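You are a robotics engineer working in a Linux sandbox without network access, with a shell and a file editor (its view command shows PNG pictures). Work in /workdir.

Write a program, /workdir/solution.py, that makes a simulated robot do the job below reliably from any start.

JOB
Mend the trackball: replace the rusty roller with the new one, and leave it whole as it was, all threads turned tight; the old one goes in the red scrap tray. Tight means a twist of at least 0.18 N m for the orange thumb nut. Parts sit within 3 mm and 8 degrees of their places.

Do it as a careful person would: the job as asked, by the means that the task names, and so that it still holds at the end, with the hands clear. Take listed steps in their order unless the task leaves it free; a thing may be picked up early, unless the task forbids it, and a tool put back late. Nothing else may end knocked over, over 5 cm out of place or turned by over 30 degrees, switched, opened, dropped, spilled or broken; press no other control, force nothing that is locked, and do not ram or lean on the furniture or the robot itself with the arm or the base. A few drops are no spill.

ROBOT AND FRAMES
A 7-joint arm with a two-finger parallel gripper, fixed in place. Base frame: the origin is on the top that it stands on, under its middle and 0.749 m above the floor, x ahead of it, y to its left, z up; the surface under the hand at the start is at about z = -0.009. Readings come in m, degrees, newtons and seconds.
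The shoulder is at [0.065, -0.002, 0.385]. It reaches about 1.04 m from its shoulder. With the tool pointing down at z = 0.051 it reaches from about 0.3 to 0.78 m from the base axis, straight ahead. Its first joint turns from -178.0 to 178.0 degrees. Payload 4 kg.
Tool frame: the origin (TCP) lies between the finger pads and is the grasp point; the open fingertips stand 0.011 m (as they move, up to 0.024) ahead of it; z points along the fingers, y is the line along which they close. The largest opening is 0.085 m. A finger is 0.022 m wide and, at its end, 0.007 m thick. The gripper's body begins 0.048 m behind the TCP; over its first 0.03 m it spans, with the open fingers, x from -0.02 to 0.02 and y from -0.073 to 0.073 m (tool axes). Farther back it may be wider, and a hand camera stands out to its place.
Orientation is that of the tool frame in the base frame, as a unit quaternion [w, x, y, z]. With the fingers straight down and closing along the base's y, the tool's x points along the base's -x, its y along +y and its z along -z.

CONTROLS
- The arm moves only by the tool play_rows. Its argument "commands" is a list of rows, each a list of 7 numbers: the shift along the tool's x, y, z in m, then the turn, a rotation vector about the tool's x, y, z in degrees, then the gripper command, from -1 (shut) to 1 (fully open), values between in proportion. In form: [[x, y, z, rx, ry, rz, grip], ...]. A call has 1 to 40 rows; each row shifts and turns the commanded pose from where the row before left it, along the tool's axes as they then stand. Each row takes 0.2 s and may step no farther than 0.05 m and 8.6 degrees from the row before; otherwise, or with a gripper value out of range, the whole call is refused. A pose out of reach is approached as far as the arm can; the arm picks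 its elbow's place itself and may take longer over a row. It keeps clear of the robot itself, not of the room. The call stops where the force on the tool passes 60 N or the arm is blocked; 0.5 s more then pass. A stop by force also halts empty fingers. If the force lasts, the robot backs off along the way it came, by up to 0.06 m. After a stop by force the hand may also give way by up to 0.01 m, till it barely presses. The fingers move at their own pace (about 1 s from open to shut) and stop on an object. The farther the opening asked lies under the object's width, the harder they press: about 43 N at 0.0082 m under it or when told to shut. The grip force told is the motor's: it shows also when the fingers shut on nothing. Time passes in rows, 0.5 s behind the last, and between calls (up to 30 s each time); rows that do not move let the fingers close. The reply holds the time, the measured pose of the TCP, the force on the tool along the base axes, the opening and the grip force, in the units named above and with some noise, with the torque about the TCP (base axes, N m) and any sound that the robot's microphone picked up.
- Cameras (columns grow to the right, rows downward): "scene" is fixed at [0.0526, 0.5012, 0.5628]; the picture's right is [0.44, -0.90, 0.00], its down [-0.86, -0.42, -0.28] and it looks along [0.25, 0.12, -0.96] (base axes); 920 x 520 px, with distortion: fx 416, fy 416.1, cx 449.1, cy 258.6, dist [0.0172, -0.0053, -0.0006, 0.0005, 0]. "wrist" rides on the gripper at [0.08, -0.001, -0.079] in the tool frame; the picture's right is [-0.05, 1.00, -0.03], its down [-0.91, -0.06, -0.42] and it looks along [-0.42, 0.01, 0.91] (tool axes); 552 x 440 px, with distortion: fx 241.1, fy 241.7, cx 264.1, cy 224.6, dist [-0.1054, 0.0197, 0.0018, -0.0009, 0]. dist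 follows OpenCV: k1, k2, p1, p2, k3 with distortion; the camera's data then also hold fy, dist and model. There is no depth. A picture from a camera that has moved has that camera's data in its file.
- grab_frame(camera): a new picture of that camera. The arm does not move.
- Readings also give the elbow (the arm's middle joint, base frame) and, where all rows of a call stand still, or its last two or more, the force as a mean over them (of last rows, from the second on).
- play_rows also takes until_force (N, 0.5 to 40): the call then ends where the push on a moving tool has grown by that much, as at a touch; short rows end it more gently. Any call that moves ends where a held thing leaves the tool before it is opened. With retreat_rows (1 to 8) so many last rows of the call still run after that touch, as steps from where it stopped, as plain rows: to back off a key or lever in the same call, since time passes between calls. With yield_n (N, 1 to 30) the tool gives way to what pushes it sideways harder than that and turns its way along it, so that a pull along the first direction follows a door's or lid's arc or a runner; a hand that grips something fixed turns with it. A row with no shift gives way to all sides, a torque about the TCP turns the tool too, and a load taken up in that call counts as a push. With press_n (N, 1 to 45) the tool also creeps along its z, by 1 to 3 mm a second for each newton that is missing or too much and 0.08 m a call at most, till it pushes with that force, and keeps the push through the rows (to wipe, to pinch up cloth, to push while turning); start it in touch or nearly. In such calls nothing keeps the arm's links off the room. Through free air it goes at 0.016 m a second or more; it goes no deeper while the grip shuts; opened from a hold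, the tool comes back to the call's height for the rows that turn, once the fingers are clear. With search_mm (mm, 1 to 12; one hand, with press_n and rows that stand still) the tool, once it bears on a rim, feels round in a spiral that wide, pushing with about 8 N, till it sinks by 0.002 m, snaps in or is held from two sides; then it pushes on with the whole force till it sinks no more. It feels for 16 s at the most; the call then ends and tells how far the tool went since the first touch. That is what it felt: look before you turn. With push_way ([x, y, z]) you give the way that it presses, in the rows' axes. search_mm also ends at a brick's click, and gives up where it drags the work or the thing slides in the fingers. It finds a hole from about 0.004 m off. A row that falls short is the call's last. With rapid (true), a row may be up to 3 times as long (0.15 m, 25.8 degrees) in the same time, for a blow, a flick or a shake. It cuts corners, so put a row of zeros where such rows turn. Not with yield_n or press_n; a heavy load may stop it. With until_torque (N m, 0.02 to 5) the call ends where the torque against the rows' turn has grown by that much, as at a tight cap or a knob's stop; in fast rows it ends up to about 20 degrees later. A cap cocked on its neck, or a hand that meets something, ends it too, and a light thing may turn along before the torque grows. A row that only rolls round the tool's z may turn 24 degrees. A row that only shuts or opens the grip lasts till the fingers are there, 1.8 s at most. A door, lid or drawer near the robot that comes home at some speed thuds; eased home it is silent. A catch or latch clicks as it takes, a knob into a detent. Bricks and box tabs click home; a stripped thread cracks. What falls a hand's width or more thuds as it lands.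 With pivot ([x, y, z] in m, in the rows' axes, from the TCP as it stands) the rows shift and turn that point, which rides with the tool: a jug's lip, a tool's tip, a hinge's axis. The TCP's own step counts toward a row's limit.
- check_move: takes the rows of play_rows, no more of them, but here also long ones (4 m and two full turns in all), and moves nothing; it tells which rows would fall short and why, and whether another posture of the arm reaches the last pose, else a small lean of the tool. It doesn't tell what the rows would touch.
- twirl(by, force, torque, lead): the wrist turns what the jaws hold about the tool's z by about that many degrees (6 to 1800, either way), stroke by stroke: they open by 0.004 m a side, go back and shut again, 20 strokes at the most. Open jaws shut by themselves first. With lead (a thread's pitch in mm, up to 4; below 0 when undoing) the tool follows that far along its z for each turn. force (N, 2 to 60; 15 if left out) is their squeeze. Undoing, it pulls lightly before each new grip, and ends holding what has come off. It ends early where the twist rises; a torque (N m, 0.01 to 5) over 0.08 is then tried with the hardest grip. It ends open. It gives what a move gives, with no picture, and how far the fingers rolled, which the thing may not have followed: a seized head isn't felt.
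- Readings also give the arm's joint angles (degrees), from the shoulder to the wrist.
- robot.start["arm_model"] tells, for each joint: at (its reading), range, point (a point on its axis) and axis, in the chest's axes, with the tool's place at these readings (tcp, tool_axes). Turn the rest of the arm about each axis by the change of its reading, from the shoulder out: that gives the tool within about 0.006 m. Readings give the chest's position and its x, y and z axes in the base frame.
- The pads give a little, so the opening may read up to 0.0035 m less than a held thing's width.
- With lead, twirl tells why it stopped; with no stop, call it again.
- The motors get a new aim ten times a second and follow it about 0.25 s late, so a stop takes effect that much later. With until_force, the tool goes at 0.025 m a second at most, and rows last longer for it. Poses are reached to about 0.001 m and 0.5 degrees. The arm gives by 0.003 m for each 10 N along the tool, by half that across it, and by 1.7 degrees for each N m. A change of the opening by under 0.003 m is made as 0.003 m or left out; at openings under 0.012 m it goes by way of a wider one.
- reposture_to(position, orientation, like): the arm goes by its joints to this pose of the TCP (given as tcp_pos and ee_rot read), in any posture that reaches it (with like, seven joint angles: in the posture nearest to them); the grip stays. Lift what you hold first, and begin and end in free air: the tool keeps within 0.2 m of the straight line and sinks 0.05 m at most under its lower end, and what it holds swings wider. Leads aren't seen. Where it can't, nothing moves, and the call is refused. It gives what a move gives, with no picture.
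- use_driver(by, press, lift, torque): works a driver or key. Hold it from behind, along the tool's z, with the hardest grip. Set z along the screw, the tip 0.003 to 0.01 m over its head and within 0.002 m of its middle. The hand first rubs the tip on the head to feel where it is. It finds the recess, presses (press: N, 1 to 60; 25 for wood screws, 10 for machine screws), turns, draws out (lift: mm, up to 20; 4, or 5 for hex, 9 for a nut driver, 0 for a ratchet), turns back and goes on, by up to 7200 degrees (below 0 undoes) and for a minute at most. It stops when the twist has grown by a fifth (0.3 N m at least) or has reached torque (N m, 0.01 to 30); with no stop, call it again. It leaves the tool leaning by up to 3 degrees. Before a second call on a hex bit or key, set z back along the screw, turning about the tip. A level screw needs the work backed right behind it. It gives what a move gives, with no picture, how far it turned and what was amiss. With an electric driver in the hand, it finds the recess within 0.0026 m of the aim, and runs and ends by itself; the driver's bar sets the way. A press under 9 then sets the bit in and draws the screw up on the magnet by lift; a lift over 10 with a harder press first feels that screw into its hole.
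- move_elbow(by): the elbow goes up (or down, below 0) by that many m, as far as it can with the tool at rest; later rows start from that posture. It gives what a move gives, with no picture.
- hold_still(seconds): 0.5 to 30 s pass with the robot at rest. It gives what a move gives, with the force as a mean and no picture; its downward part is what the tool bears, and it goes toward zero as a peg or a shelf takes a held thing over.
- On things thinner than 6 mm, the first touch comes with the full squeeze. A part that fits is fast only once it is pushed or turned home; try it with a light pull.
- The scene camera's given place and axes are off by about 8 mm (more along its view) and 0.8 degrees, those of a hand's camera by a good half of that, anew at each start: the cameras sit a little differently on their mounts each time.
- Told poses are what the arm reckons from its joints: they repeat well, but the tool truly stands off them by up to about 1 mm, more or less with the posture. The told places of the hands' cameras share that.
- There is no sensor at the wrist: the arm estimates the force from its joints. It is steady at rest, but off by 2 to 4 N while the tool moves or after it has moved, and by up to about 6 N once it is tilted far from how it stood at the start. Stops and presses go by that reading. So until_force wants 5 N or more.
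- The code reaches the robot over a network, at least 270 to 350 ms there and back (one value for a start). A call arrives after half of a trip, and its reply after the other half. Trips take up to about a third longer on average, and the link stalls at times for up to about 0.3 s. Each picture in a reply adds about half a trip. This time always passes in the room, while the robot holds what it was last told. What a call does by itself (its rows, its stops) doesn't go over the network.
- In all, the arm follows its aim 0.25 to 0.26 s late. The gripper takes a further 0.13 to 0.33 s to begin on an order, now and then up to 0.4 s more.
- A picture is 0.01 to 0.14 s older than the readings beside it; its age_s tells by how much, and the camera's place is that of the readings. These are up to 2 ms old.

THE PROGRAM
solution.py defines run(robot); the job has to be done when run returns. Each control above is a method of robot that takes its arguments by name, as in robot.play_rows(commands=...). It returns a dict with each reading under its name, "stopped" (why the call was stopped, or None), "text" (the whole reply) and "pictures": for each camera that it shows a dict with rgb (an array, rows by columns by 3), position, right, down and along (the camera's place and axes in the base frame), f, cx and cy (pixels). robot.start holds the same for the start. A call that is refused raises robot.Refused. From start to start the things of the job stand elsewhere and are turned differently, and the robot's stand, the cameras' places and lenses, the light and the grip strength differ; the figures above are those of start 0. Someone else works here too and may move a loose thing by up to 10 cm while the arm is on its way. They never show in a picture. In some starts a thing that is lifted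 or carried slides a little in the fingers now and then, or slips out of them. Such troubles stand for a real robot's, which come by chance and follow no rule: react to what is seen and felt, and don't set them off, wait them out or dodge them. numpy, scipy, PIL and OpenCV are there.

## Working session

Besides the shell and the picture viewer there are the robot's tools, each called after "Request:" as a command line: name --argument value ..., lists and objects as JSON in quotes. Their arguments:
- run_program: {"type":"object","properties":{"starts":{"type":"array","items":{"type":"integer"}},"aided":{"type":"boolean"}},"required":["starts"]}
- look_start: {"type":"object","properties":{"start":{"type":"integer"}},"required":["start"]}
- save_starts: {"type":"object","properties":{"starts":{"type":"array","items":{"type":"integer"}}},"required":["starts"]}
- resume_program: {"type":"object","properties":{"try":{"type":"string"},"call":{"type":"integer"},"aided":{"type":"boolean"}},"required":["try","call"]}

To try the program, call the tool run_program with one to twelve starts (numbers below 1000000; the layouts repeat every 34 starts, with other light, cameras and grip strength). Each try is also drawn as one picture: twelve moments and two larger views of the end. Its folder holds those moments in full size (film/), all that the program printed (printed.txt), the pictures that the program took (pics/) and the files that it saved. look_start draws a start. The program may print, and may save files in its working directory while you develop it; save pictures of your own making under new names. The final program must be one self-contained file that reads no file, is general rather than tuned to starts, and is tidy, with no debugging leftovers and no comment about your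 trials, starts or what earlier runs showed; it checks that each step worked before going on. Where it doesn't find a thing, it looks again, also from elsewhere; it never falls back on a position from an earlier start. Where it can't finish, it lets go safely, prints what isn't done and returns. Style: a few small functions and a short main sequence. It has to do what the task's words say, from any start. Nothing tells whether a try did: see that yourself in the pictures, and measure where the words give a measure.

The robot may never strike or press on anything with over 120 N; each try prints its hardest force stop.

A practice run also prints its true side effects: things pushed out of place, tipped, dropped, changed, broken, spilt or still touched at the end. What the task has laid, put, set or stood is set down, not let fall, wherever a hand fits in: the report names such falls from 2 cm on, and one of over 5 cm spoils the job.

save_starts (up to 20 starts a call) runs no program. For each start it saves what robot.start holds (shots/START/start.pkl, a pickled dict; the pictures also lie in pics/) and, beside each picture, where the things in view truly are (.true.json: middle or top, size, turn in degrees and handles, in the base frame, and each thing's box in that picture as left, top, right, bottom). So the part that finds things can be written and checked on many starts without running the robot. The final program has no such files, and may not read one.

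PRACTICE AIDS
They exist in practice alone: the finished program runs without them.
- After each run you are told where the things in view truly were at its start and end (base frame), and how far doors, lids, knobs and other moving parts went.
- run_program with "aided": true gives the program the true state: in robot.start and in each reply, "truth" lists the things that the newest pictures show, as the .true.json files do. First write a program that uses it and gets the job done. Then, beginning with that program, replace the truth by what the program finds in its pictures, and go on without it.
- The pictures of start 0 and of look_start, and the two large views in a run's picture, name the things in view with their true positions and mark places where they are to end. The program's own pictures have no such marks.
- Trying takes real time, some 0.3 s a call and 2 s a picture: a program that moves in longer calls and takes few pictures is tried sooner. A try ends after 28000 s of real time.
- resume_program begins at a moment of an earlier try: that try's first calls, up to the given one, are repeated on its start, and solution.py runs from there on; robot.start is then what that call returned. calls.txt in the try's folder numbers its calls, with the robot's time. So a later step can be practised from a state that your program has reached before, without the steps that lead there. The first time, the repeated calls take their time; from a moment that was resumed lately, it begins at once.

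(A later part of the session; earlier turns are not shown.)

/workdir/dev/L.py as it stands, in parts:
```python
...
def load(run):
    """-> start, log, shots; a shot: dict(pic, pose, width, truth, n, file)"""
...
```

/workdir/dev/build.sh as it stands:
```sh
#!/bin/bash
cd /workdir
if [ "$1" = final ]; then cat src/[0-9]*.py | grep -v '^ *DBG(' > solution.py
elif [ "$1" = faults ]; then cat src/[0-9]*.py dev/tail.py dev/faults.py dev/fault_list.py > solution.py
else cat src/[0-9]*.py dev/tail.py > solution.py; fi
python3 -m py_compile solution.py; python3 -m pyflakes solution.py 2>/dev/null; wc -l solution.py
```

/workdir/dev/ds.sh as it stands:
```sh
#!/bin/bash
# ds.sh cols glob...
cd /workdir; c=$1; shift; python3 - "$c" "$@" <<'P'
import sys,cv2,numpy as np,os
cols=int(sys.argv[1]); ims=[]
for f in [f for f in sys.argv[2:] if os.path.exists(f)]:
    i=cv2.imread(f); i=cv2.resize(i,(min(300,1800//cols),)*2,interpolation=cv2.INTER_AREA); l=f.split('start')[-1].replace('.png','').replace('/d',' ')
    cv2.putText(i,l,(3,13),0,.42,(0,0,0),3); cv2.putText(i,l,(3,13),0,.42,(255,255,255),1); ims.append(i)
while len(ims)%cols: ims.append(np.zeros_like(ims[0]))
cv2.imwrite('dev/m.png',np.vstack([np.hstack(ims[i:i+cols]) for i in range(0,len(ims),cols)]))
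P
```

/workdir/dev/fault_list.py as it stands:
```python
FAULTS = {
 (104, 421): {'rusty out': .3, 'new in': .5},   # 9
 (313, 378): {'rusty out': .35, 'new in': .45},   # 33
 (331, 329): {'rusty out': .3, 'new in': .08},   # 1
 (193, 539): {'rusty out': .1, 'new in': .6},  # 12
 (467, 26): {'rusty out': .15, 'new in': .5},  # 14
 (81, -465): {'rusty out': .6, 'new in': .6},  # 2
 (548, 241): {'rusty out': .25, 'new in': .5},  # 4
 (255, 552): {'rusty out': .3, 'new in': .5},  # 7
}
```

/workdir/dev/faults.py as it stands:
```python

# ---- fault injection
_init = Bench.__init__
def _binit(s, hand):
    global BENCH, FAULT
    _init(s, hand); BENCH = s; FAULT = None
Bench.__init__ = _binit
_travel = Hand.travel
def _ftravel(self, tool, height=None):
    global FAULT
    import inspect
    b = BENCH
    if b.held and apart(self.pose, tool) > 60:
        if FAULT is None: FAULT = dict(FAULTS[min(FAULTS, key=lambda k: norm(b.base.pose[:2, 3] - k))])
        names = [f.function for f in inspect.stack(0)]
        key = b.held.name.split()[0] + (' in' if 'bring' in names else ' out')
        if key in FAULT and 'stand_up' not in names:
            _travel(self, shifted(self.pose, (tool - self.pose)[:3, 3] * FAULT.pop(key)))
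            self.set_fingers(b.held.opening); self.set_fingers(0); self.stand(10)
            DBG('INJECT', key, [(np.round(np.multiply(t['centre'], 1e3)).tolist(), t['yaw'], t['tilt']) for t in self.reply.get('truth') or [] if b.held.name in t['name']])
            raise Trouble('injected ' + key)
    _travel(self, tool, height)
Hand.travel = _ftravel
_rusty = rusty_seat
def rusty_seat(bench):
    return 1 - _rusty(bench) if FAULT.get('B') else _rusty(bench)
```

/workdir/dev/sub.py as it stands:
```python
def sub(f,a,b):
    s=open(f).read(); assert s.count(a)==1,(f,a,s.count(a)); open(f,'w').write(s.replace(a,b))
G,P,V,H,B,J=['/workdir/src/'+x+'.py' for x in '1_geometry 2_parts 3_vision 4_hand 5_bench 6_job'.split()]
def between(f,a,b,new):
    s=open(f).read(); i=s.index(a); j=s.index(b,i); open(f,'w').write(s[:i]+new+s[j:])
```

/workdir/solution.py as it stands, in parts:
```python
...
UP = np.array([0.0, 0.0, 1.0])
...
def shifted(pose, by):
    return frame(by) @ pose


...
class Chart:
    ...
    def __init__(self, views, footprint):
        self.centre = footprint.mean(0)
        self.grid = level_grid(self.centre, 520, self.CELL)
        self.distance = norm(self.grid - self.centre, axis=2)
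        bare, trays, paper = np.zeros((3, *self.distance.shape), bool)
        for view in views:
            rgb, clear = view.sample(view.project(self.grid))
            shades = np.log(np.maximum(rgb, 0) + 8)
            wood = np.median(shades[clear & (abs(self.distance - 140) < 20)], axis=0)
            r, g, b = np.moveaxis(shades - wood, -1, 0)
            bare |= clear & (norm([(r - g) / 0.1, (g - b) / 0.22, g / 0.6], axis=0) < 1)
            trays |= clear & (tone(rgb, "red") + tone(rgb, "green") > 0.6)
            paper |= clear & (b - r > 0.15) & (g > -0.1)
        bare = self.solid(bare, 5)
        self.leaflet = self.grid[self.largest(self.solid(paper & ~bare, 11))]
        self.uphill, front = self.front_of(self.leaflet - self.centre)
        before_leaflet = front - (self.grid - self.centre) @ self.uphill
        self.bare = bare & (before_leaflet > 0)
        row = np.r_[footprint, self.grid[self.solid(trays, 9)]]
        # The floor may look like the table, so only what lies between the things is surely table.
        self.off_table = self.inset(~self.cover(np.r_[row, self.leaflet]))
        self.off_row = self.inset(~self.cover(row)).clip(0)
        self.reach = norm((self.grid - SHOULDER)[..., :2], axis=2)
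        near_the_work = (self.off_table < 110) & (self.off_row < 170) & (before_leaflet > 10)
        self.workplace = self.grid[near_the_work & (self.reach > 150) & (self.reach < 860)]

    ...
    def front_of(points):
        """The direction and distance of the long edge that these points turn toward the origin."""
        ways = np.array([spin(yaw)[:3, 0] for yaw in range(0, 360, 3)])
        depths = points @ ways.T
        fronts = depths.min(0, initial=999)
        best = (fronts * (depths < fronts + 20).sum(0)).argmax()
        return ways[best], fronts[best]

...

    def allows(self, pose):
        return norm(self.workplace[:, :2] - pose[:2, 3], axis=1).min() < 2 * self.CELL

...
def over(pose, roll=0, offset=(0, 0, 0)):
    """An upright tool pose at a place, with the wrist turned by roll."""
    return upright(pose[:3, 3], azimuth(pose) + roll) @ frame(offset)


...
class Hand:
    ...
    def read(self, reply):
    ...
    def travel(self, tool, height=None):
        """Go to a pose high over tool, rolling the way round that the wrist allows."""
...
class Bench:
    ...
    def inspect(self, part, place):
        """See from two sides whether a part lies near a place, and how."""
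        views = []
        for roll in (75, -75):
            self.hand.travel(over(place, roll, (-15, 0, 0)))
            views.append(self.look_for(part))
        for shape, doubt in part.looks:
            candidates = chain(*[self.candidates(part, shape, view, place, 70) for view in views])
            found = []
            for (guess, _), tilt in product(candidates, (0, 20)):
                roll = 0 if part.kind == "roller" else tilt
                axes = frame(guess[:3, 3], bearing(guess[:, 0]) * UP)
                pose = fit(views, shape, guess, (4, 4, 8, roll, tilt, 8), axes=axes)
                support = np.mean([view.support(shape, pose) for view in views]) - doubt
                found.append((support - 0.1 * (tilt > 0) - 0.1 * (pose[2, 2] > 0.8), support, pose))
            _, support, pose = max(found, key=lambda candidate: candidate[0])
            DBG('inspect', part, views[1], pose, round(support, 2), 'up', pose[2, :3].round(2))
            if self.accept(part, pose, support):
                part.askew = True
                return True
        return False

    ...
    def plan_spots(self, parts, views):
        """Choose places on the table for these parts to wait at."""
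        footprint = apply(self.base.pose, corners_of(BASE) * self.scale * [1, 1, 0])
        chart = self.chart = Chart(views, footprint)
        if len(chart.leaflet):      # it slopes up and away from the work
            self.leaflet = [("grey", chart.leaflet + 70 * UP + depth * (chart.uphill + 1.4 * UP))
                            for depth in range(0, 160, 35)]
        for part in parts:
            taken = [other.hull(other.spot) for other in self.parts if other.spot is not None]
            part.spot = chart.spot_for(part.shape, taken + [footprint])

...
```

Request:
run_program --starts '[2041,2049,2073,2042,2052,2054,2044,2047]' --aided true

```text
start 2041: the program ran to its end; ended at 1398 s after 400 calls; force stops 0; side effects: none; picture: runs/043_start2041/film.png
truly, at the start (base frame, m): trackball base middle [0.331, 0.329, 0.031], turned 129.0 degrees; new roller middle [0.251, 0.146, 0.014], turned 82.0 degrees; red ball middle [0.331, 0.329, 0.047], turned 129.0 degrees; trackball cover middle [0.331, 0.329, 0.062], turned 129.0 degrees; orange thumb nut middle [0.368, 0.284, 0.063], turned 129.0 degrees; orange thumb nut middle [0.295, 0.373, 0.063], turned 129.0 degrees; scrap top [0.382, 0.697, -0.002], turned 54.0 degrees; spares tray middle [0.211, 0.147, 0.005], turned 82.0 degrees
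truly, at the end (base frame, m): trackball base middle [0.332, 0.329, 0.031], turned 129.0 degrees; new roller middle [0.035, 0.262, 0.004], turned 65.0 degrees; steel roller middle [0.347, 0.304, 0.026], turned -141.0 degrees; idler roller middle [0.302, 0.332, 0.026], turned 84.0 degrees; red ball middle [0.136, 0.34, 0.023], turned 137.0 degrees; trackball cover middle [0.137, 0.344, 0.004], turned 75.0 degrees; optical sensor middle [0.271, 0.452, 0.011], turned 60.0 degrees; optical sensor middle [0.322, 0.284, 0.033], turned -141.0 degrees; orange thumb nut middle [0.385, 0.492, 0.002], turned 150.0 degrees; orange thumb nut middle [0.426, 0.428, 0.002], turned 122.0 degrees; rusty roller middle [0.386, 0.664, 0.008], turned -66.0 degrees; scrap top [0.382, 0.697, -0.002], turned 54.0 degrees; trackball leaflet middle [-0.016, 0.488, 0.127], turned 74.0 degrees; spares tray middle [0.21, 0.147, 0.005], turned 82.0 degrees; shirt basket middle [-0.282, 0.155, 0.031], turned 75.0 degrees; yellow t-shirt middle [-0.29, 0.148, 0.033], its own corners (two of the hem, then the upper outer ends) [[-0.219, 0.121, 0.0], [-0.3, 0.129, 0.0], [-0.279, 0.254, -0.001], [-0.257, 0.056, -0.001]], the middle of its top edge [-0.364, 0.231, 0.0], 18% lying open
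take_off, try 1: something lies where the cover was to be set down
scrap, try 1: injected rusty out
scrap, try 2: a move ended early (stopped in row 6: the held thing left the tool; the commanded pose is now the measured one)
put_in, try 1: injected new in
put_in, try 2: something is in the way at the new roller
put_in, try 3: something is in the way at the new roller
put_in, try 4: something is in the way at the new roller
put_in, try 5: something is in the way at the new roller
put_in, try 6: something is in the way at the new roller
put_in, try 7: something is in the way at the new roller
put_in, try 8: something is in the way at the new roller
put_in, try 9: something is in the way at the new roller
Stopped, as put_in keeps failing. Not done: swap the roller, close the trackball.
calls 400 real 1392 cpu 240

start 2049: the program ran to its end; ended at 897 s after 298 calls; force stops 0; side effects: none; picture: runs/043_start2049/film.png
truly, at the start (base frame, m): trackball base middle [0.104, 0.421, 0.029], turned 135.0 degrees; new roller middle [0.216, 0.197, 0.012], turned 96.0 degrees; red ball middle [0.104, 0.421, 0.046], turned 135.0 degrees; trackball cover middle [0.104, 0.421, 0.06], turned 135.0 degrees; orange thumb nut middle [0.146, 0.379, 0.062], turned 135.0 degrees; orange thumb nut middle [0.063, 0.462, 0.062], turned 135.0 degrees; scrap top [0.106, 0.775, -0.004], turned 93.0 degrees; trackball leaflet middle [-0.162, 0.473, 0.124], turned 91.0 degrees
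truly, at the end (base frame, m): trackball base middle [0.105, 0.421, 0.029], turned 135.0 degrees; new roller middle [0.123, 0.445, 0.024], turned 135.0 degrees; steel roller middle [0.123, 0.397, 0.024], turned -135.0 degrees; idler roller middle [0.075, 0.421, 0.024], turned 90.0 degrees; red ball middle [0.176, 0.585, 0.02], turned 120.0 degrees; trackball cover middle [0.175, 0.586, 0.002], turned -45.0 degrees; optical sensor middle [0.023, 0.582, 0.008], turned 90.0 degrees; optical sensor middle [0.1, 0.374, 0.031], turned -135.0 degrees; orange thumb nut middle [0.216, 0.328, -0.001], turned 31.0 degrees; orange thumb nut middle [-0.004, 0.516, -0.001], turned 46.0 degrees; rusty roller middle [0.088, 0.749, 0.006], turned -114.0 degrees; scrap top [0.106, 0.775, -0.004], turned 93.0 degrees; trackball leaflet middle [-0.162, 0.473, 0.124], turned 91.0 degrees; spares tray middle [0.176, 0.189, 0.003], turned 96.0 degrees; red scrap tray middle [0.106, 0.775, 0.006], turned 93.0 degrees
scrap, try 1: injected rusty out
put_in, try 1: injected new in
CRASH SystemError('enough') [('run', 1538), ('swap_roller', 1520), ('attempt', 1470), ('plug_in', 1632)]
calls 298 real 1006 cpu 64

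start 2073: the program ran to its end; ended at 790 s after 260 calls; force stops 0; side effects: none; picture: runs/043_start2073/film.png
truly, at the start (base frame, m): trackball base middle [0.313, 0.378, 0.035], turned 19.0 degrees; new roller middle [0.169, 0.148, 0.016], turned 61.0 degrees; red ball middle [0.313, 0.378, 0.052], turned 19.0 degrees; trackball cover middle [0.313, 0.378, 0.067], turned 19.0 degrees; orange thumb nut middle [0.256, 0.358, 0.068], turned 19.0 degrees; orange thumb nut middle [0.371, 0.398, 0.068], turned 19.0 degrees; scrap top [0.481, 0.607, -0.001], turned 43.0 degrees; trackball leaflet middle [0.046, 0.524, 0.128], turned 58.0 degrees; spares tray middle [0.13, 0.165, 0.007], turned 61.0 degrees; red scrap tray middle [0.481, 0.607, 0.009], turned 43.0 degrees
truly, at the end (base frame, m): trackball base middle [0.316, 0.378, 0.035], turned 20.0 degrees; new roller middle [0.33, 0.35, 0.029], turned 20.0 degrees; steel roller middle [0.285, 0.371, 0.029], turned 110.0 degrees; idler roller middle [0.329, 0.406, 0.029], turned -25.0 degrees; red ball middle [0.314, 0.56, 0.026], turned 60.0 degrees; trackball cover middle [0.314, 0.559, 0.006], turned -150.0 degrees; optical sensor middle [0.203, 0.48, 0.013], turned 75.0 degrees; optical sensor middle [0.274, 0.403, 0.036], turned 110.0 degrees; orange thumb nut middle [0.45, 0.434, 0.003], turned -113.0 degrees; orange thumb nut middle [0.169, 0.344, 0.003], turned -92.0 degrees; rusty roller middle [0.488, 0.568, 0.01], turned -46.0 degrees; scrap top [0.481, 0.607, -0.001], turned 43.0 degrees; spares tray middle [0.129, 0.16, 0.007], turned 61.0 degrees; red scrap tray middle [0.481, 0.607, 0.009], turned 43.0 degrees; trackball leaflet middle [0.041, 0.528, 0.128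], turned 58.0 degrees
scrap, try 1: injected rusty out
put_in, try 1: injected new in
CRASH SystemError('enough') [('run', 1538), ('swap_roller', 1520), ('attempt', 1470), ('plug_in', 1632)]
calls 260 real 873 cpu 77

start 2042: the program ran to its end; ended at 885 s after 288 calls; force stops 0; side effects: none; picture: runs/043_start2042/film.png
truly, at the start (base frame, m): trackball base middle [0.081, -0.465, 0.036], turned 133.0 degrees; new roller middle [0.189, -0.787, 0.019], turned 87.0 degrees; red ball middle [0.081, -0.465, 0.052], turned 133.0 degrees; trackball cover middle [0.081, -0.465, 0.066], turned 133.0 degrees; orange thumb nut middle [0.119, -0.506, 0.067], turned 133.0 degrees; orange thumb nut middle [0.042, -0.423, 0.067], turned 133.0 degrees; rusty roller middle [0.099, -0.442, 0.031], turned 133.0 degrees; scrap top [0.046, -0.213, 0.004], turned 135.0 degrees; red scrap tray middle [0.046, -0.213, 0.015], turned 135.0 degrees
truly, at the end (base frame, m): trackball base middle [0.08, -0.465, 0.036], turned 133.0 degrees; new roller middle [0.098, -0.442, 0.031], turned 133.0 degrees; steel roller middle [0.097, -0.488, 0.031], turned -137.0 degrees; idler roller middle [0.051, -0.464, 0.031], turned 88.0 degrees; red ball middle [0.176, -0.607, 0.027], turned 162.0 degrees; trackball cover middle [0.173, -0.603, 0.009], turned 45.0 degrees; optical sensor middle [0.143, -0.343, 0.016], turned -75.0 degrees; optical sensor middle [0.074, -0.509, 0.037], turned -137.0 degrees; orange thumb nut middle [-0.02, -0.367, 0.007], turned -2.0 degrees; orange thumb nut middle [0.008, -0.584, 0.007], turned 92.0 degrees; rusty roller middle [0.048, -0.24, 0.014], turned -46.0 degrees; scrap top [0.046, -0.213, 0.004], turned 134.0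 degrees; red scrap tray middle [0.046, -0.213, 0.015], turned 134.0 degrees; trackball leaflet middle [-0.16, -0.557, 0.132], turned 104.0 degrees; spares tray middle [0.15, -0.789, 0.01], turned 87.0 degrees
take_off, try 1: a move ended early (stopped in row 11: the held thing left the tool; the commanded pose is now the measured one)
scrap, try 1: injected rusty out
put_in, try 1: injected new in
CRASH SystemError('enough') [('run', 1538), ('swap_roller', 1520), ('attempt', 1470), ('plug_in', 1632)]
calls 288 real 959 cpu 117

start 2052: the program ran to its end; ended at 789 s after 257 calls; force stops 0; side effects: none; picture: runs/043_start2052/film.png
truly, at the start (base frame, m): trackball base middle [0.193, 0.539, 0.027], turned 73.0 degrees; new roller middle [0.249, 0.123, 0.011], turned 87.0 degrees; red ball middle [0.193, 0.539, 0.043], turned 73.0 degrees; trackball cover middle [0.193, 0.539, 0.056], turned 73.0 degrees; orange thumb nut middle [0.177, 0.487, 0.058], turned 73.0 degrees; orange thumb nut middle [0.209, 0.592, 0.058], turned 73.0 degrees; scrap top [0.327, 0.692, -0.004], turned 45.0 degrees
truly, at the end (base frame, m): trackball base middle [0.191, 0.537, 0.027], turned 76.0 degrees; new roller middle [0.219, 0.535, 0.022], turned 76.0 degrees; steel roller middle [0.181, 0.511, 0.022], turned 166.0 degrees; idler roller middle [0.177, 0.561, 0.022], turned 31.0 degrees; red ball middle [0.316, 0.37, 0.019], turned 75.0 degrees; trackball cover middle [0.316, 0.37, 0.002], turned 30.0 degrees; optical sensor middle [0.371, 0.552, 0.008], turned 60.0 degrees; optical sensor middle [0.152, 0.519, 0.029], turned 166.0 degrees; orange thumb nut middle [0.319, 0.513, -0.001], turned -45.0 degrees; orange thumb nut middle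 [0.155, 0.308, -0.001], turned 117.0 degrees; rusty roller middle [0.317, 0.659, 0.005], turned 169.0 degrees; scrap top [0.327, 0.692, -0.004], turned 45.0 degrees; red scrap tray middle [0.327, 0.692, 0.005], turned 45.0 degrees; trackball leaflet middle [-0.034, 0.471, 0.125], turned 80.0 degrees; red lead plug middle [-0.023, 0.737, -0.002], turned 84.0 degrees; spares tray middle [0.211, 0.121, 0.002], turned 87.0 degrees
scrap, try 1: injected rusty out
put_in, try 1: injected new in
CRASH SystemError('enough') [('run', 1538), ('swap_roller', 1520), ('attempt', 1470), ('plug_in', 1632)]
calls 257 real 854 cpu 70

start 2054: the program ran to its end; ended at 808 s after 277 calls; force stops 0; side effects: none; picture: runs/043_start2054/film.png
truly, at the start (base frame, m): trackball base middle [0.467, 0.026, 0.029], turned -6.0 degrees; new roller middle [0.236, -0.131, 0.012], turned 14.0 degrees; red ball middle [0.467, 0.026, 0.045], turned -6.0 degrees; trackball cover middle [0.467, 0.026, 0.06], turned -6.0 degrees; orange thumb nut middle [0.41, 0.032, 0.061], turned -6.0 degrees; orange thumb nut middle [0.524, 0.02, 0.061], turned -6.0 degrees; scrap top [0.818, 0.038, -0.003], turned -2.0 degrees
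truly, at the end (base frame, m): trackball base middle [0.466, 0.026, 0.029], turned -7.0 degrees; new roller middle [0.467, -0.003, 0.024], turned -7.0 degrees; steel roller middle [0.438, 0.033, 0.024], turned 83.0 degrees; idler roller middle [0.489, 0.044, 0.024], turned -52.0 degrees; red ball middle [0.652, -0.037, 0.021], turned 15.0 degrees; trackball cover middle [0.655, -0.035, 0.002], turned -92.0 degrees; optical sensor middle [0.395, -0.127, 0.009], turned -15.0 degrees; optical sensor middle [0.442, 0.065, 0.031], turned 83.0 degrees; orange thumb nut middle [0.463, -0.107, 0.0], turned -177.0 degrees; orange thumb nut middle [0.613, 0.096, 0.0], turned -115.0 degrees; rusty roller middle [0.815, 0.018, 0.007], turned 178.0 degrees; scrap top [0.818, 0.038, -0.003], turned -2.0 degrees; trackball leaflet middle [0.47, 0.268, 0.125], turned 10.0 degrees; spares tray middle [0.223, -0.094, 0.003], turned 14.0 degrees; red scrap tray middle [0.818, 0.038, 0.007], turned -2.0 degrees
scrap, try 1: injected rusty out
put_in, try 1: injected new in
CRASH SystemError('enough') [('run', 1538), ('swap_roller', 1520), ('attempt', 1470), ('plug_in', 1632)]
calls 277 real 878 cpu 65

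start 2044: the program ran to its end; ended at 789 s after 259 calls; force stops 0; side effects: none; picture: runs/043_start2044/film.png
truly, at the start (base frame, m): trackball base middle [0.548, 0.241, 0.031], turned -167.0 degrees; new roller middle [0.757, 0.38, 0.013], turned 168.0 degrees; red ball middle [0.548, 0.24, 0.047], turned -167.0 degrees; trackball cover middle [0.548, 0.241, 0.062], turned -167.0 degrees; orange thumb nut middle [0.605, 0.254, 0.063], turned -167.0 degrees; orange thumb nut middle [0.491, 0.227, 0.063], turned -167.0 degrees; scrap top [0.173, 0.204, -0.003], turned -141.0 degrees; trackball leaflet middle [0.542, -0.038, 0.126], turned -171.0 degrees; red lead plug middle [0.283, -0.149, -0.001], turned -168.0 degrees; orange lead plug middle [0.259, -0.18, -0.001], turned 164.0 degrees; red patch lead middle [0.332, -0.283, -0.005]; orange lead plug middle [0.244, -0.187, -0.001], turned 172.0 degrees
truly, at the end (base frame, m): trackball base middle [0.548, 0.241, 0.031], turned -167.0 degrees; new roller middle [0.538, 0.268, 0.025], turned -167.0 degrees; steel roller middle [0.578, 0.244, 0.025], turned -77.0 degrees; idler roller middle [0.532, 0.215, 0.025], turned 148.0 degrees; red ball middle [0.351, 0.234, 0.022], turned -135.0 degrees; trackball cover middle [0.35, 0.234, 0.003], turned -75.0 degrees; optical sensor middle [0.524, 0.371, 0.01], turned -135.0 degrees; optical sensor middle [0.585, 0.212, 0.032], turned -77.0 degrees; orange thumb nut middle [0.679, 0.139, 0.001], turned 121.0 degrees; orange thumb nut middle [0.452, 0.104, 0.001], turned 120.0 degrees; rusty roller middle [0.159, 0.187, 0.007], turned 0.0 degrees; scrap top [0.174, 0.211, -0.003], turned -140.0 degrees; spares tray middle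 [0.752, 0.341, 0.004], turned 168.0 degrees; trackball leaflet middle [0.542, -0.038, 0.126], turned -171.0 degrees; red scrap tray middle [0.174, 0.211, 0.006], turned -140.0 degrees
scrap, try 1: injected rusty out
put_in, try 1: injected new in
CRASH SystemError('enough') [('run', 1538), ('swap_roller', 1520), ('attempt', 1470), ('plug_in', 1632)]
calls 259 real 860 cpu 67

start 2047: the program ran to its end; ended at 1576 s after 419 calls; force stops 0; side effects: none; picture: runs/043_start2047/film.png
truly, at the start (base frame, m): trackball base middle [0.255, 0.552, 0.031], turned -177.0 degrees; new roller middle [0.43, 0.738, 0.014], turned -126.0 degrees; red ball middle [0.255, 0.552, 0.047], turned -177.0 degrees; trackball cover middle [0.255, 0.552, 0.061], turned -177.0 degrees; orange thumb nut middle [0.311, 0.555, 0.063], turned -177.0 degrees; orange thumb nut middle [0.198, 0.549, 0.063], turned -177.0 degrees; scrap top [0.063, 0.249, -0.002], turned -156.0 degrees; trackball leaflet middle [0.464, 0.295, 0.127], turned -131.0 degrees; red lead plug middle [0.313, 0.1, 0.001], turned -94.0 degrees
truly, at the end (base frame, m): trackball base middle [0.255, 0.551, 0.031], turned -177.0 degrees; new roller middle [0.249, 0.58, 0.026], turned -177.0 degrees; steel roller middle [0.284, 0.549, 0.026], turned -87.0 degrees; idler roller middle [0.235, 0.529, 0.026], turned 138.0 degrees; red ball middle [0.221, 0.359, 0.023], turned 120.0 degrees; trackball cover middle [0.222, 0.355, 0.004], turned -163.0 degrees; optical sensor middle [0.124, 0.503, 0.011], turned -90.0 degrees; optical sensor middle [0.285, 0.517, 0.032], turned -87.0 degrees; orange thumb nut middle [0.397, 0.52, 0.002], turned 176.0 degrees; orange thumb nut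 middle [0.34, 0.424, 0.002], turned 166.0 degrees; rusty roller middle [0.055, 0.268, 0.008], turned 9.0 degrees; scrap top [0.059, 0.254, -0.002], turned -166.0 degrees; spares tray middle [0.463, 0.718, 0.005], turned -126.0 degrees; trackball leaflet middle [0.464, 0.295, 0.127], turned -131.0 degrees; red scrap tray middle [0.059, 0.254, 0.008], turned -166.0 degrees
scrap, try 1: injected rusty out
scrap, try 2: the fingers missed the rusty roller
scrap, try 3: the fingers missed the rusty roller
scrap, try 4: the fingers missed the rusty roller
scrap, try 5: the fingers missed the rusty roller
put_in, try 1: injected new in
CRASH SystemError('enough') [('run', 1538), ('swap_roller', 1520), ('attempt', 1470), ('plug_in', 1632)]
calls 419 real 1667 cpu 344
```

```bash
cd /workdir && grep -B8 -m1 "TROUBLE something lies" runs/043_start2041/log.txt | cut -c1-260; grep -H "leant" runs/043*/log.txt runs/039*/log.txt runs/035*/log.txt | sed 's/ F \[[^]]*\]//' | cut -c1-220 | head; grep "  #" runs/043_start2047/log.txt | sed -n '/INJECT/,/STEP put_in/p' | grep -v "hunt\|STEP\|handiest" | cut -c1-140 | head -30
```

```text
122 t388 play<lift_out<take_off<attempt 5  [289.6, 295.4, 98.3] F [-0.4, -0.2, -3.3] T -0.05 w7.9 j [40, 42, -16, 120, 31, 22, 48]
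  # 122 handiest cover 0 lean 0 roll -31 
123 t394 play<travel<_ftravel<set_down 26  [193.6, 541.3, 143.6] F [1.06, -0.61, -2.68] T -0.07 w7.9 j [77, 49, 2, 82, -2, 49, -29]
124 look<check_grasp<set_down<park<take_off<attempt {'camera': 'wrist'}
  # 124 grasp cover [-0.5 -0.1  0.2] [-0.1  0.1 -0.2] 0.87 0.9 at [231.6, 503.2, 122.5] y-135 err [-0.4, 0.2, -0.5] dy-180 tilt0
125 t400 play<settle<lower<set_down 4 {'until_force': 15} [194.3, 541.0, 57.1] F [1.7, 0.7, -1.6] T 0.15 w7.9 j [77, 58, 2, 82, -2, 40, -29]
126 t403 play<feel<lower<set_down<park 23 {'until_force': 7} [195.1, 542.9, 37.8] F [1.9, 0.7, -1.4] T -0.1 w0.0 j [77, 60, 2, 82, -2, 38, -29] stopped in row 13: the held thing left the tool; the commanded pose is now the measured on
  # 126 lower cover [ 0.2  1.4 13.2] 
  # 126 TROUBLE something lies where the cover was to be set down 
  # 193 INJECT rusty out [([115.0, 322.0, 5.0], 106.0, 24)] 
  # 193 TROUBLE injected rusty out 
  # 201 inspect rusty roller 0.32 up [0.12 0.   0.99] at [239.7, 367.9, -2.2] y114 err [124.7, 45.9, -7.2] dy8 tilt24
  # 201 inspect rusty roller 0.29 up [0.12 0.   0.99] at [342.3, 425.3, 6.2] y-4 err [227.3, 103.3, 1.2] dy-110 tilt24
  # 205 inspect rusty roller 0.26 up [0.12 0.   0.99] at [196.2, 347.9, 1.6] y-90 err [81.2, 25.9, -3.4] dy164 tilt24
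  # 205 inspect rusty roller 0.49 up [0.12 0.   0.99] at [115.1, 319.0, 4.7] y106 err [0.1, -3.0, -0.3] dy0 tilt24
  # 211 inspect rusty roller 0.24 up [0.12 0.   0.99] at [311.0, 489.9, 7.1] y7 err [196.0, 167.9, 2.1] dy-99 tilt24
  # 211 inspect rusty roller 0.29 up [0.12 0.   0.99] at [398.7, 522.6, 8.0] y0 err [283.7, 200.6, 3.0] dy-106 tilt24
  # 217 inspect rusty roller 0.2 up [0.12 0.   0.99] at [214.5, 350.1, 63.2] y-77 err [99.5, 28.1, 58.2] dy177 tilt24
  # 217 inspect rusty roller 0.23 up [0.72 0.02 0.69] at [280.8, 412.8, 78.2] y-166 err [165.8, 90.8, 73.2] dy88 tilt24
  # 221 inspect rusty roller 0.19 up [0.12 0.   0.99] at [101.2, 209.4, 84.8] y0 err [-13.8, -112.6, 79.8] dy-106 tilt24
  # 221 inspect rusty roller 0.23 up [0.12 0.   0.99] at [128.5, 229.7, 0.9] y117 err [13.5, -92.3, -4.1] dy11 tilt24
  # 227 inspect rusty roller 0.26 up [0.12 0.   0.99] at [312.0, 490.2, 9.5] y5 err [197.0, 168.2, 4.5] dy-101 tilt24
  # 227 inspect rusty roller 0.32 up [0.12 0.   0.99] at [399.0, 522.3, 5.4] y11 err [284.0, 200.3, 0.4] dy-95 tilt24
  # 231 inspect rusty roller 0.43 up [0.12 0.   0.99] at [112.7, 319.3, 4.4] y115 err [-2.3, -2.7, -0.6] dy9 tilt24
  # 231 inspect rusty roller 0.52 up [0.12 0.   0.99] at [116.9, 311.3, 2.4] y-69 err [1.9, -10.7, -2.6] dy-175 tilt24
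  # 231 pull_clear 161.0 191.0 
  # 243 TROUBLE the fingers missed the rusty roller 
  # 251 inspect rusty roller 0.49 up [0.12 0.   0.99] at [115.7, 322.2, 5.8] y110 err [-0.3, -0.8, 1.8] dy3 tilt23
  # 251 inspect rusty roller 0.54 up [0.12 0.   0.99] at [115.9, 320.4, 3.2] y106 err [-0.1, -2.6, -0.8] dy-1 tilt23
  # 251 pull_clear 180.0 215.0 
  # 263 TROUBLE the fingers missed the rusty roller 
  # 271 inspect rusty roller 0.44 up [0.12 0.   0.99] at [118.4, 325.3, 10.0] y107 err [1.4, -0.7, 6.0] dy1 tilt24
  # 271 inspect rusty roller 0.56 up [0.12 0.   0.99] at [117.3, 323.3, 3.8] y105 err [0.3, -2.7, -0.2] dy-1 tilt24
  # 271 pull_clear 164.0 214.0 
  # 283 TROUBLE the fingers missed the rusty roller 
  # 291 inspect rusty roller 0.45 up [0.12 0.   0.99] at [120.1, 325.7, 9.7] y108 err [1.1, -1.3, 5.7] dy3 tilt24
  # 291 inspect rusty roller 0.54 up [0.12 0.   0.99] at [119.0, 323.7, 3.2] y105 err [-0.0, -3.3, -0.8] dy-0 tilt24
  # 291 pull_clear 151.0 220.0 
  # 303 TROUBLE the fingers missed the rusty roller 
```

```bash
cd /workdir && python3 - <<'E'
import pickle
for r in ('2073','2041'):
    log=pickle.load(open(f'/workdir/runs/043_start{r}/log.pkl','rb'))[1]
    last=None;li=0
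    for i,(n,k,o) in enumerate(log,1):
        for t in o.get('truth') or []:
            if 'leaflet' in t['name']:
                if t['centre']!=last: last=t['centre']; print(r,li,i,last)
                li=i
E
sed -n '/^232 /,/^243 /p' runs/043_start2047/log.txt | sed 's/ j \[[^]]*\]//' | cut -c1-130; dev/ds.sh 3 runs/043_start2047/d251_inspect* runs/043_start2047/d291_inspect*
```

```text
2073 0 1 [0.046, 0.524, 0.128]
2073 233 234 [0.043, 0.526, 0.128]
2073 235 236 [0.041, 0.528, 0.128]
2041 0 4 [-0.012, 0.487, 0.127]
2041 282 283 [-0.013, 0.487, 0.127]
2041 350 351 [-0.016, 0.488, 0.127]
232 t884 play<travel<_ftravel<take 19  [115.6, 314.0, 143.4] F [0.3, 1.4, -0.2] T -0.03 w28.8
233 t889 play<settle<take<lift_out 4 {'until_force': 15} [116.2, 314.1, 48.0] F [-1.3, 2.8, 2.7] T -0.07 w28.8
234 t892 play<feel<take<lift_out<scrap 10 {'until_force': 12} [116.2, 314.6, 21.6] F [0.5, 1.2, 8.3] T 0.0 w28.8
235 t893 play<spring<feel<take<lift_out 1  [116.2, 314.6, 21.8] F [0.2, 1.2, 3.5] T -0.01 w28.8
236 t899 play<set_fingers<take<lift_out 1  [116.1, 314.7, 22.4] F [-0.13, 0.83, 4.08] T 0.04 w21.2
237 t901 play<set_fingers<take<lift_out 1  [115.8, 314.6, 21.8] F [0.92, 1.75, 3.48] T -0.04 w28.4
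238 t902 play<take<lift_out<scrap<attempt 1  [115.4, 317.1, 22.2] F [0.0, 2.2, 1.8] T -0.07 w28.4
239 t908 play<set_fingers<take<lift_out 1  [115.0, 316.8, 22.6] F [1.04, 0.57, 3.52] T -0.01 w21.2
240 t909 play<set_fingers<take<lift_out 1  [115.1, 316.8, 22.0] F [0.91, 1.21, 3.12] T -0.03 w28.8
241 t910 play<take<lift_out<scrap<attempt 1  [116.3, 313.5, 22.0] F [0.2, 1.1, 3.2] T -0.11 w28.8
242 t916 play<set_fingers<take<lift_out 1  [116.4, 312.7, 22.4] F [-0.26, -1.17, 5.83] T 0.08 w20.9
243 t918 play<set_fingers<take<lift_out 1  [116.5, 312.7, 22.3] F [0.84, -0.49, 1.85] T -0.01 w29.2
```

View /workdir/dev/m.png

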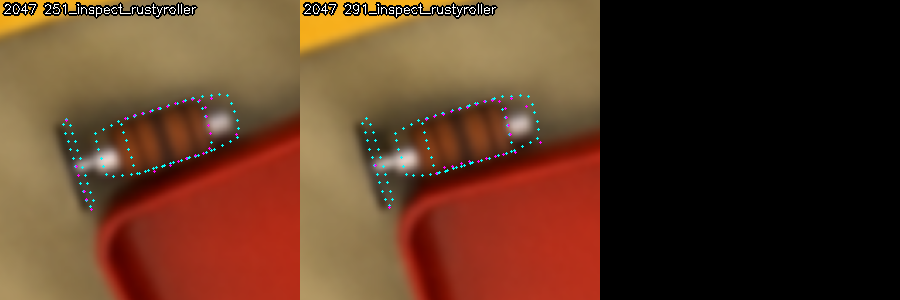

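```bash
cd /workdir && cat > /tmp/e.py <<'E'
exec(open('dev/sub.py').read())
sub(V,'''        self.uphill, front = self.front_of(self.leaflet - self.centre)
        before_leaflet = front - (self.grid - self.centre) @ self.uphill
''','''        self.uphill, self.front = self.front_of(self.leaflet - self.centre)
        before_leaflet = self.before_leaflet(self.grid)
''')
sub(V,'''    def allows(self, pose):''','''    def before_leaflet(self, points):
        return self.front - (points - self.centre) @ self.uphill

    def allows(self, pose):''')
sub(B,"depth * (chart.uphill + 1.4 * UP))","depth * (chart.uphill + 2.1 * UP))")
sub(B,"for depth in range(0, 160, 35)]","for depth in range(0, 101, 25)]")
sub(B,'''        views = []
        for roll in (75, -75):
            self.hand.travel(over(place, roll, (-15, 0, 0)))
''','''        keep_off = min(self.chart.before_leaflet(place[:3, 3]) - 45, 0) * self.chart.uphill
        views = []
        for roll in (75, -75):
            self.hand.travel(over(shifted(place, keep_off), roll, (-15, 0, 0)))
''')
E
python3 /tmp/e.py && dev/build.sh final && awk 'length>100' solution.py; grep -n "DBG\|open(" solution.py; cp solution.py dev/final_044.py; cp -r src dev/src_044; sed -n '/^def pull_clear/,/^def take_off/p' solution.py
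```

```text
1526 solution.py
def pull_clear(bench, roller):
    """If a roller has rolled up against something, take it by its ends and lay it in the open."""
    def bother(way):
        return bench.bothers(way, way.tools(roller.pose)).min()

    rest, = roller.rests
    depth = 6 + min(roller.pose[2, 3] - rest[2, 3] - bench.table, 6)    # held high, it pops out
    by_ends = replace(roller, width=np.ptp(corners_of(roller.shape)[:, 0]), slack=22,
                      grips=grips_at((0, 0, 0), depth, [frame(turn=-turn_of(rest)) @ spin(90)]))
    if bother(by_ends) + 100 < bother(roller):
        by_ends.spot = bench.spot_of(roller)
        bench.take(by_ends, bench.handiest(by_ends, by_ends.tools(roller.pose)))
        bench.park()
        roller.pose, roller.askew = by_ends.pose, False
        bench.reach_for(roller)


def lift_out(bench, part):
    """Get a part into the fingers, from its seat or from wherever it lies."""
    hand = bench.hand
    bench.reach_for(part)
    for _ in range(4):
        if part.toppled:
            stand_up(bench, part)
            bench.reach_for(part)
    off_seat = norm((bench.base.pose @ part.seat - part.pose)[:3, 3])
    part.seated = off_seat < 4 and not part.toppled
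    if part.kind == "roller" and part.askew and not part.seated:
        pull_clear(bench, part)
    tool = bench.grip_for(part)
    if part.seated and part.kind == "nut":
        tool = raised(tool, THREAD)     # the fingers have to pass over the cover's ring
    bench.take(part, tool)
    if part.seated and part.loosen:
        part.loosen(bench, part)
    part.seated, unladen = False, hand.force[2]
    hand.go(line(hand.pose, raised(hand.pose, 15), 4))
    if hand.force[2] < unladen - 7.5:
        hand.go(line(hand.pose, raised(hand.pose, -15), 4))
        bench.release()
        part.astray = True
        raise Trouble(f"something heavy came up with the {part.name}")


def take_off(bench, part):
```

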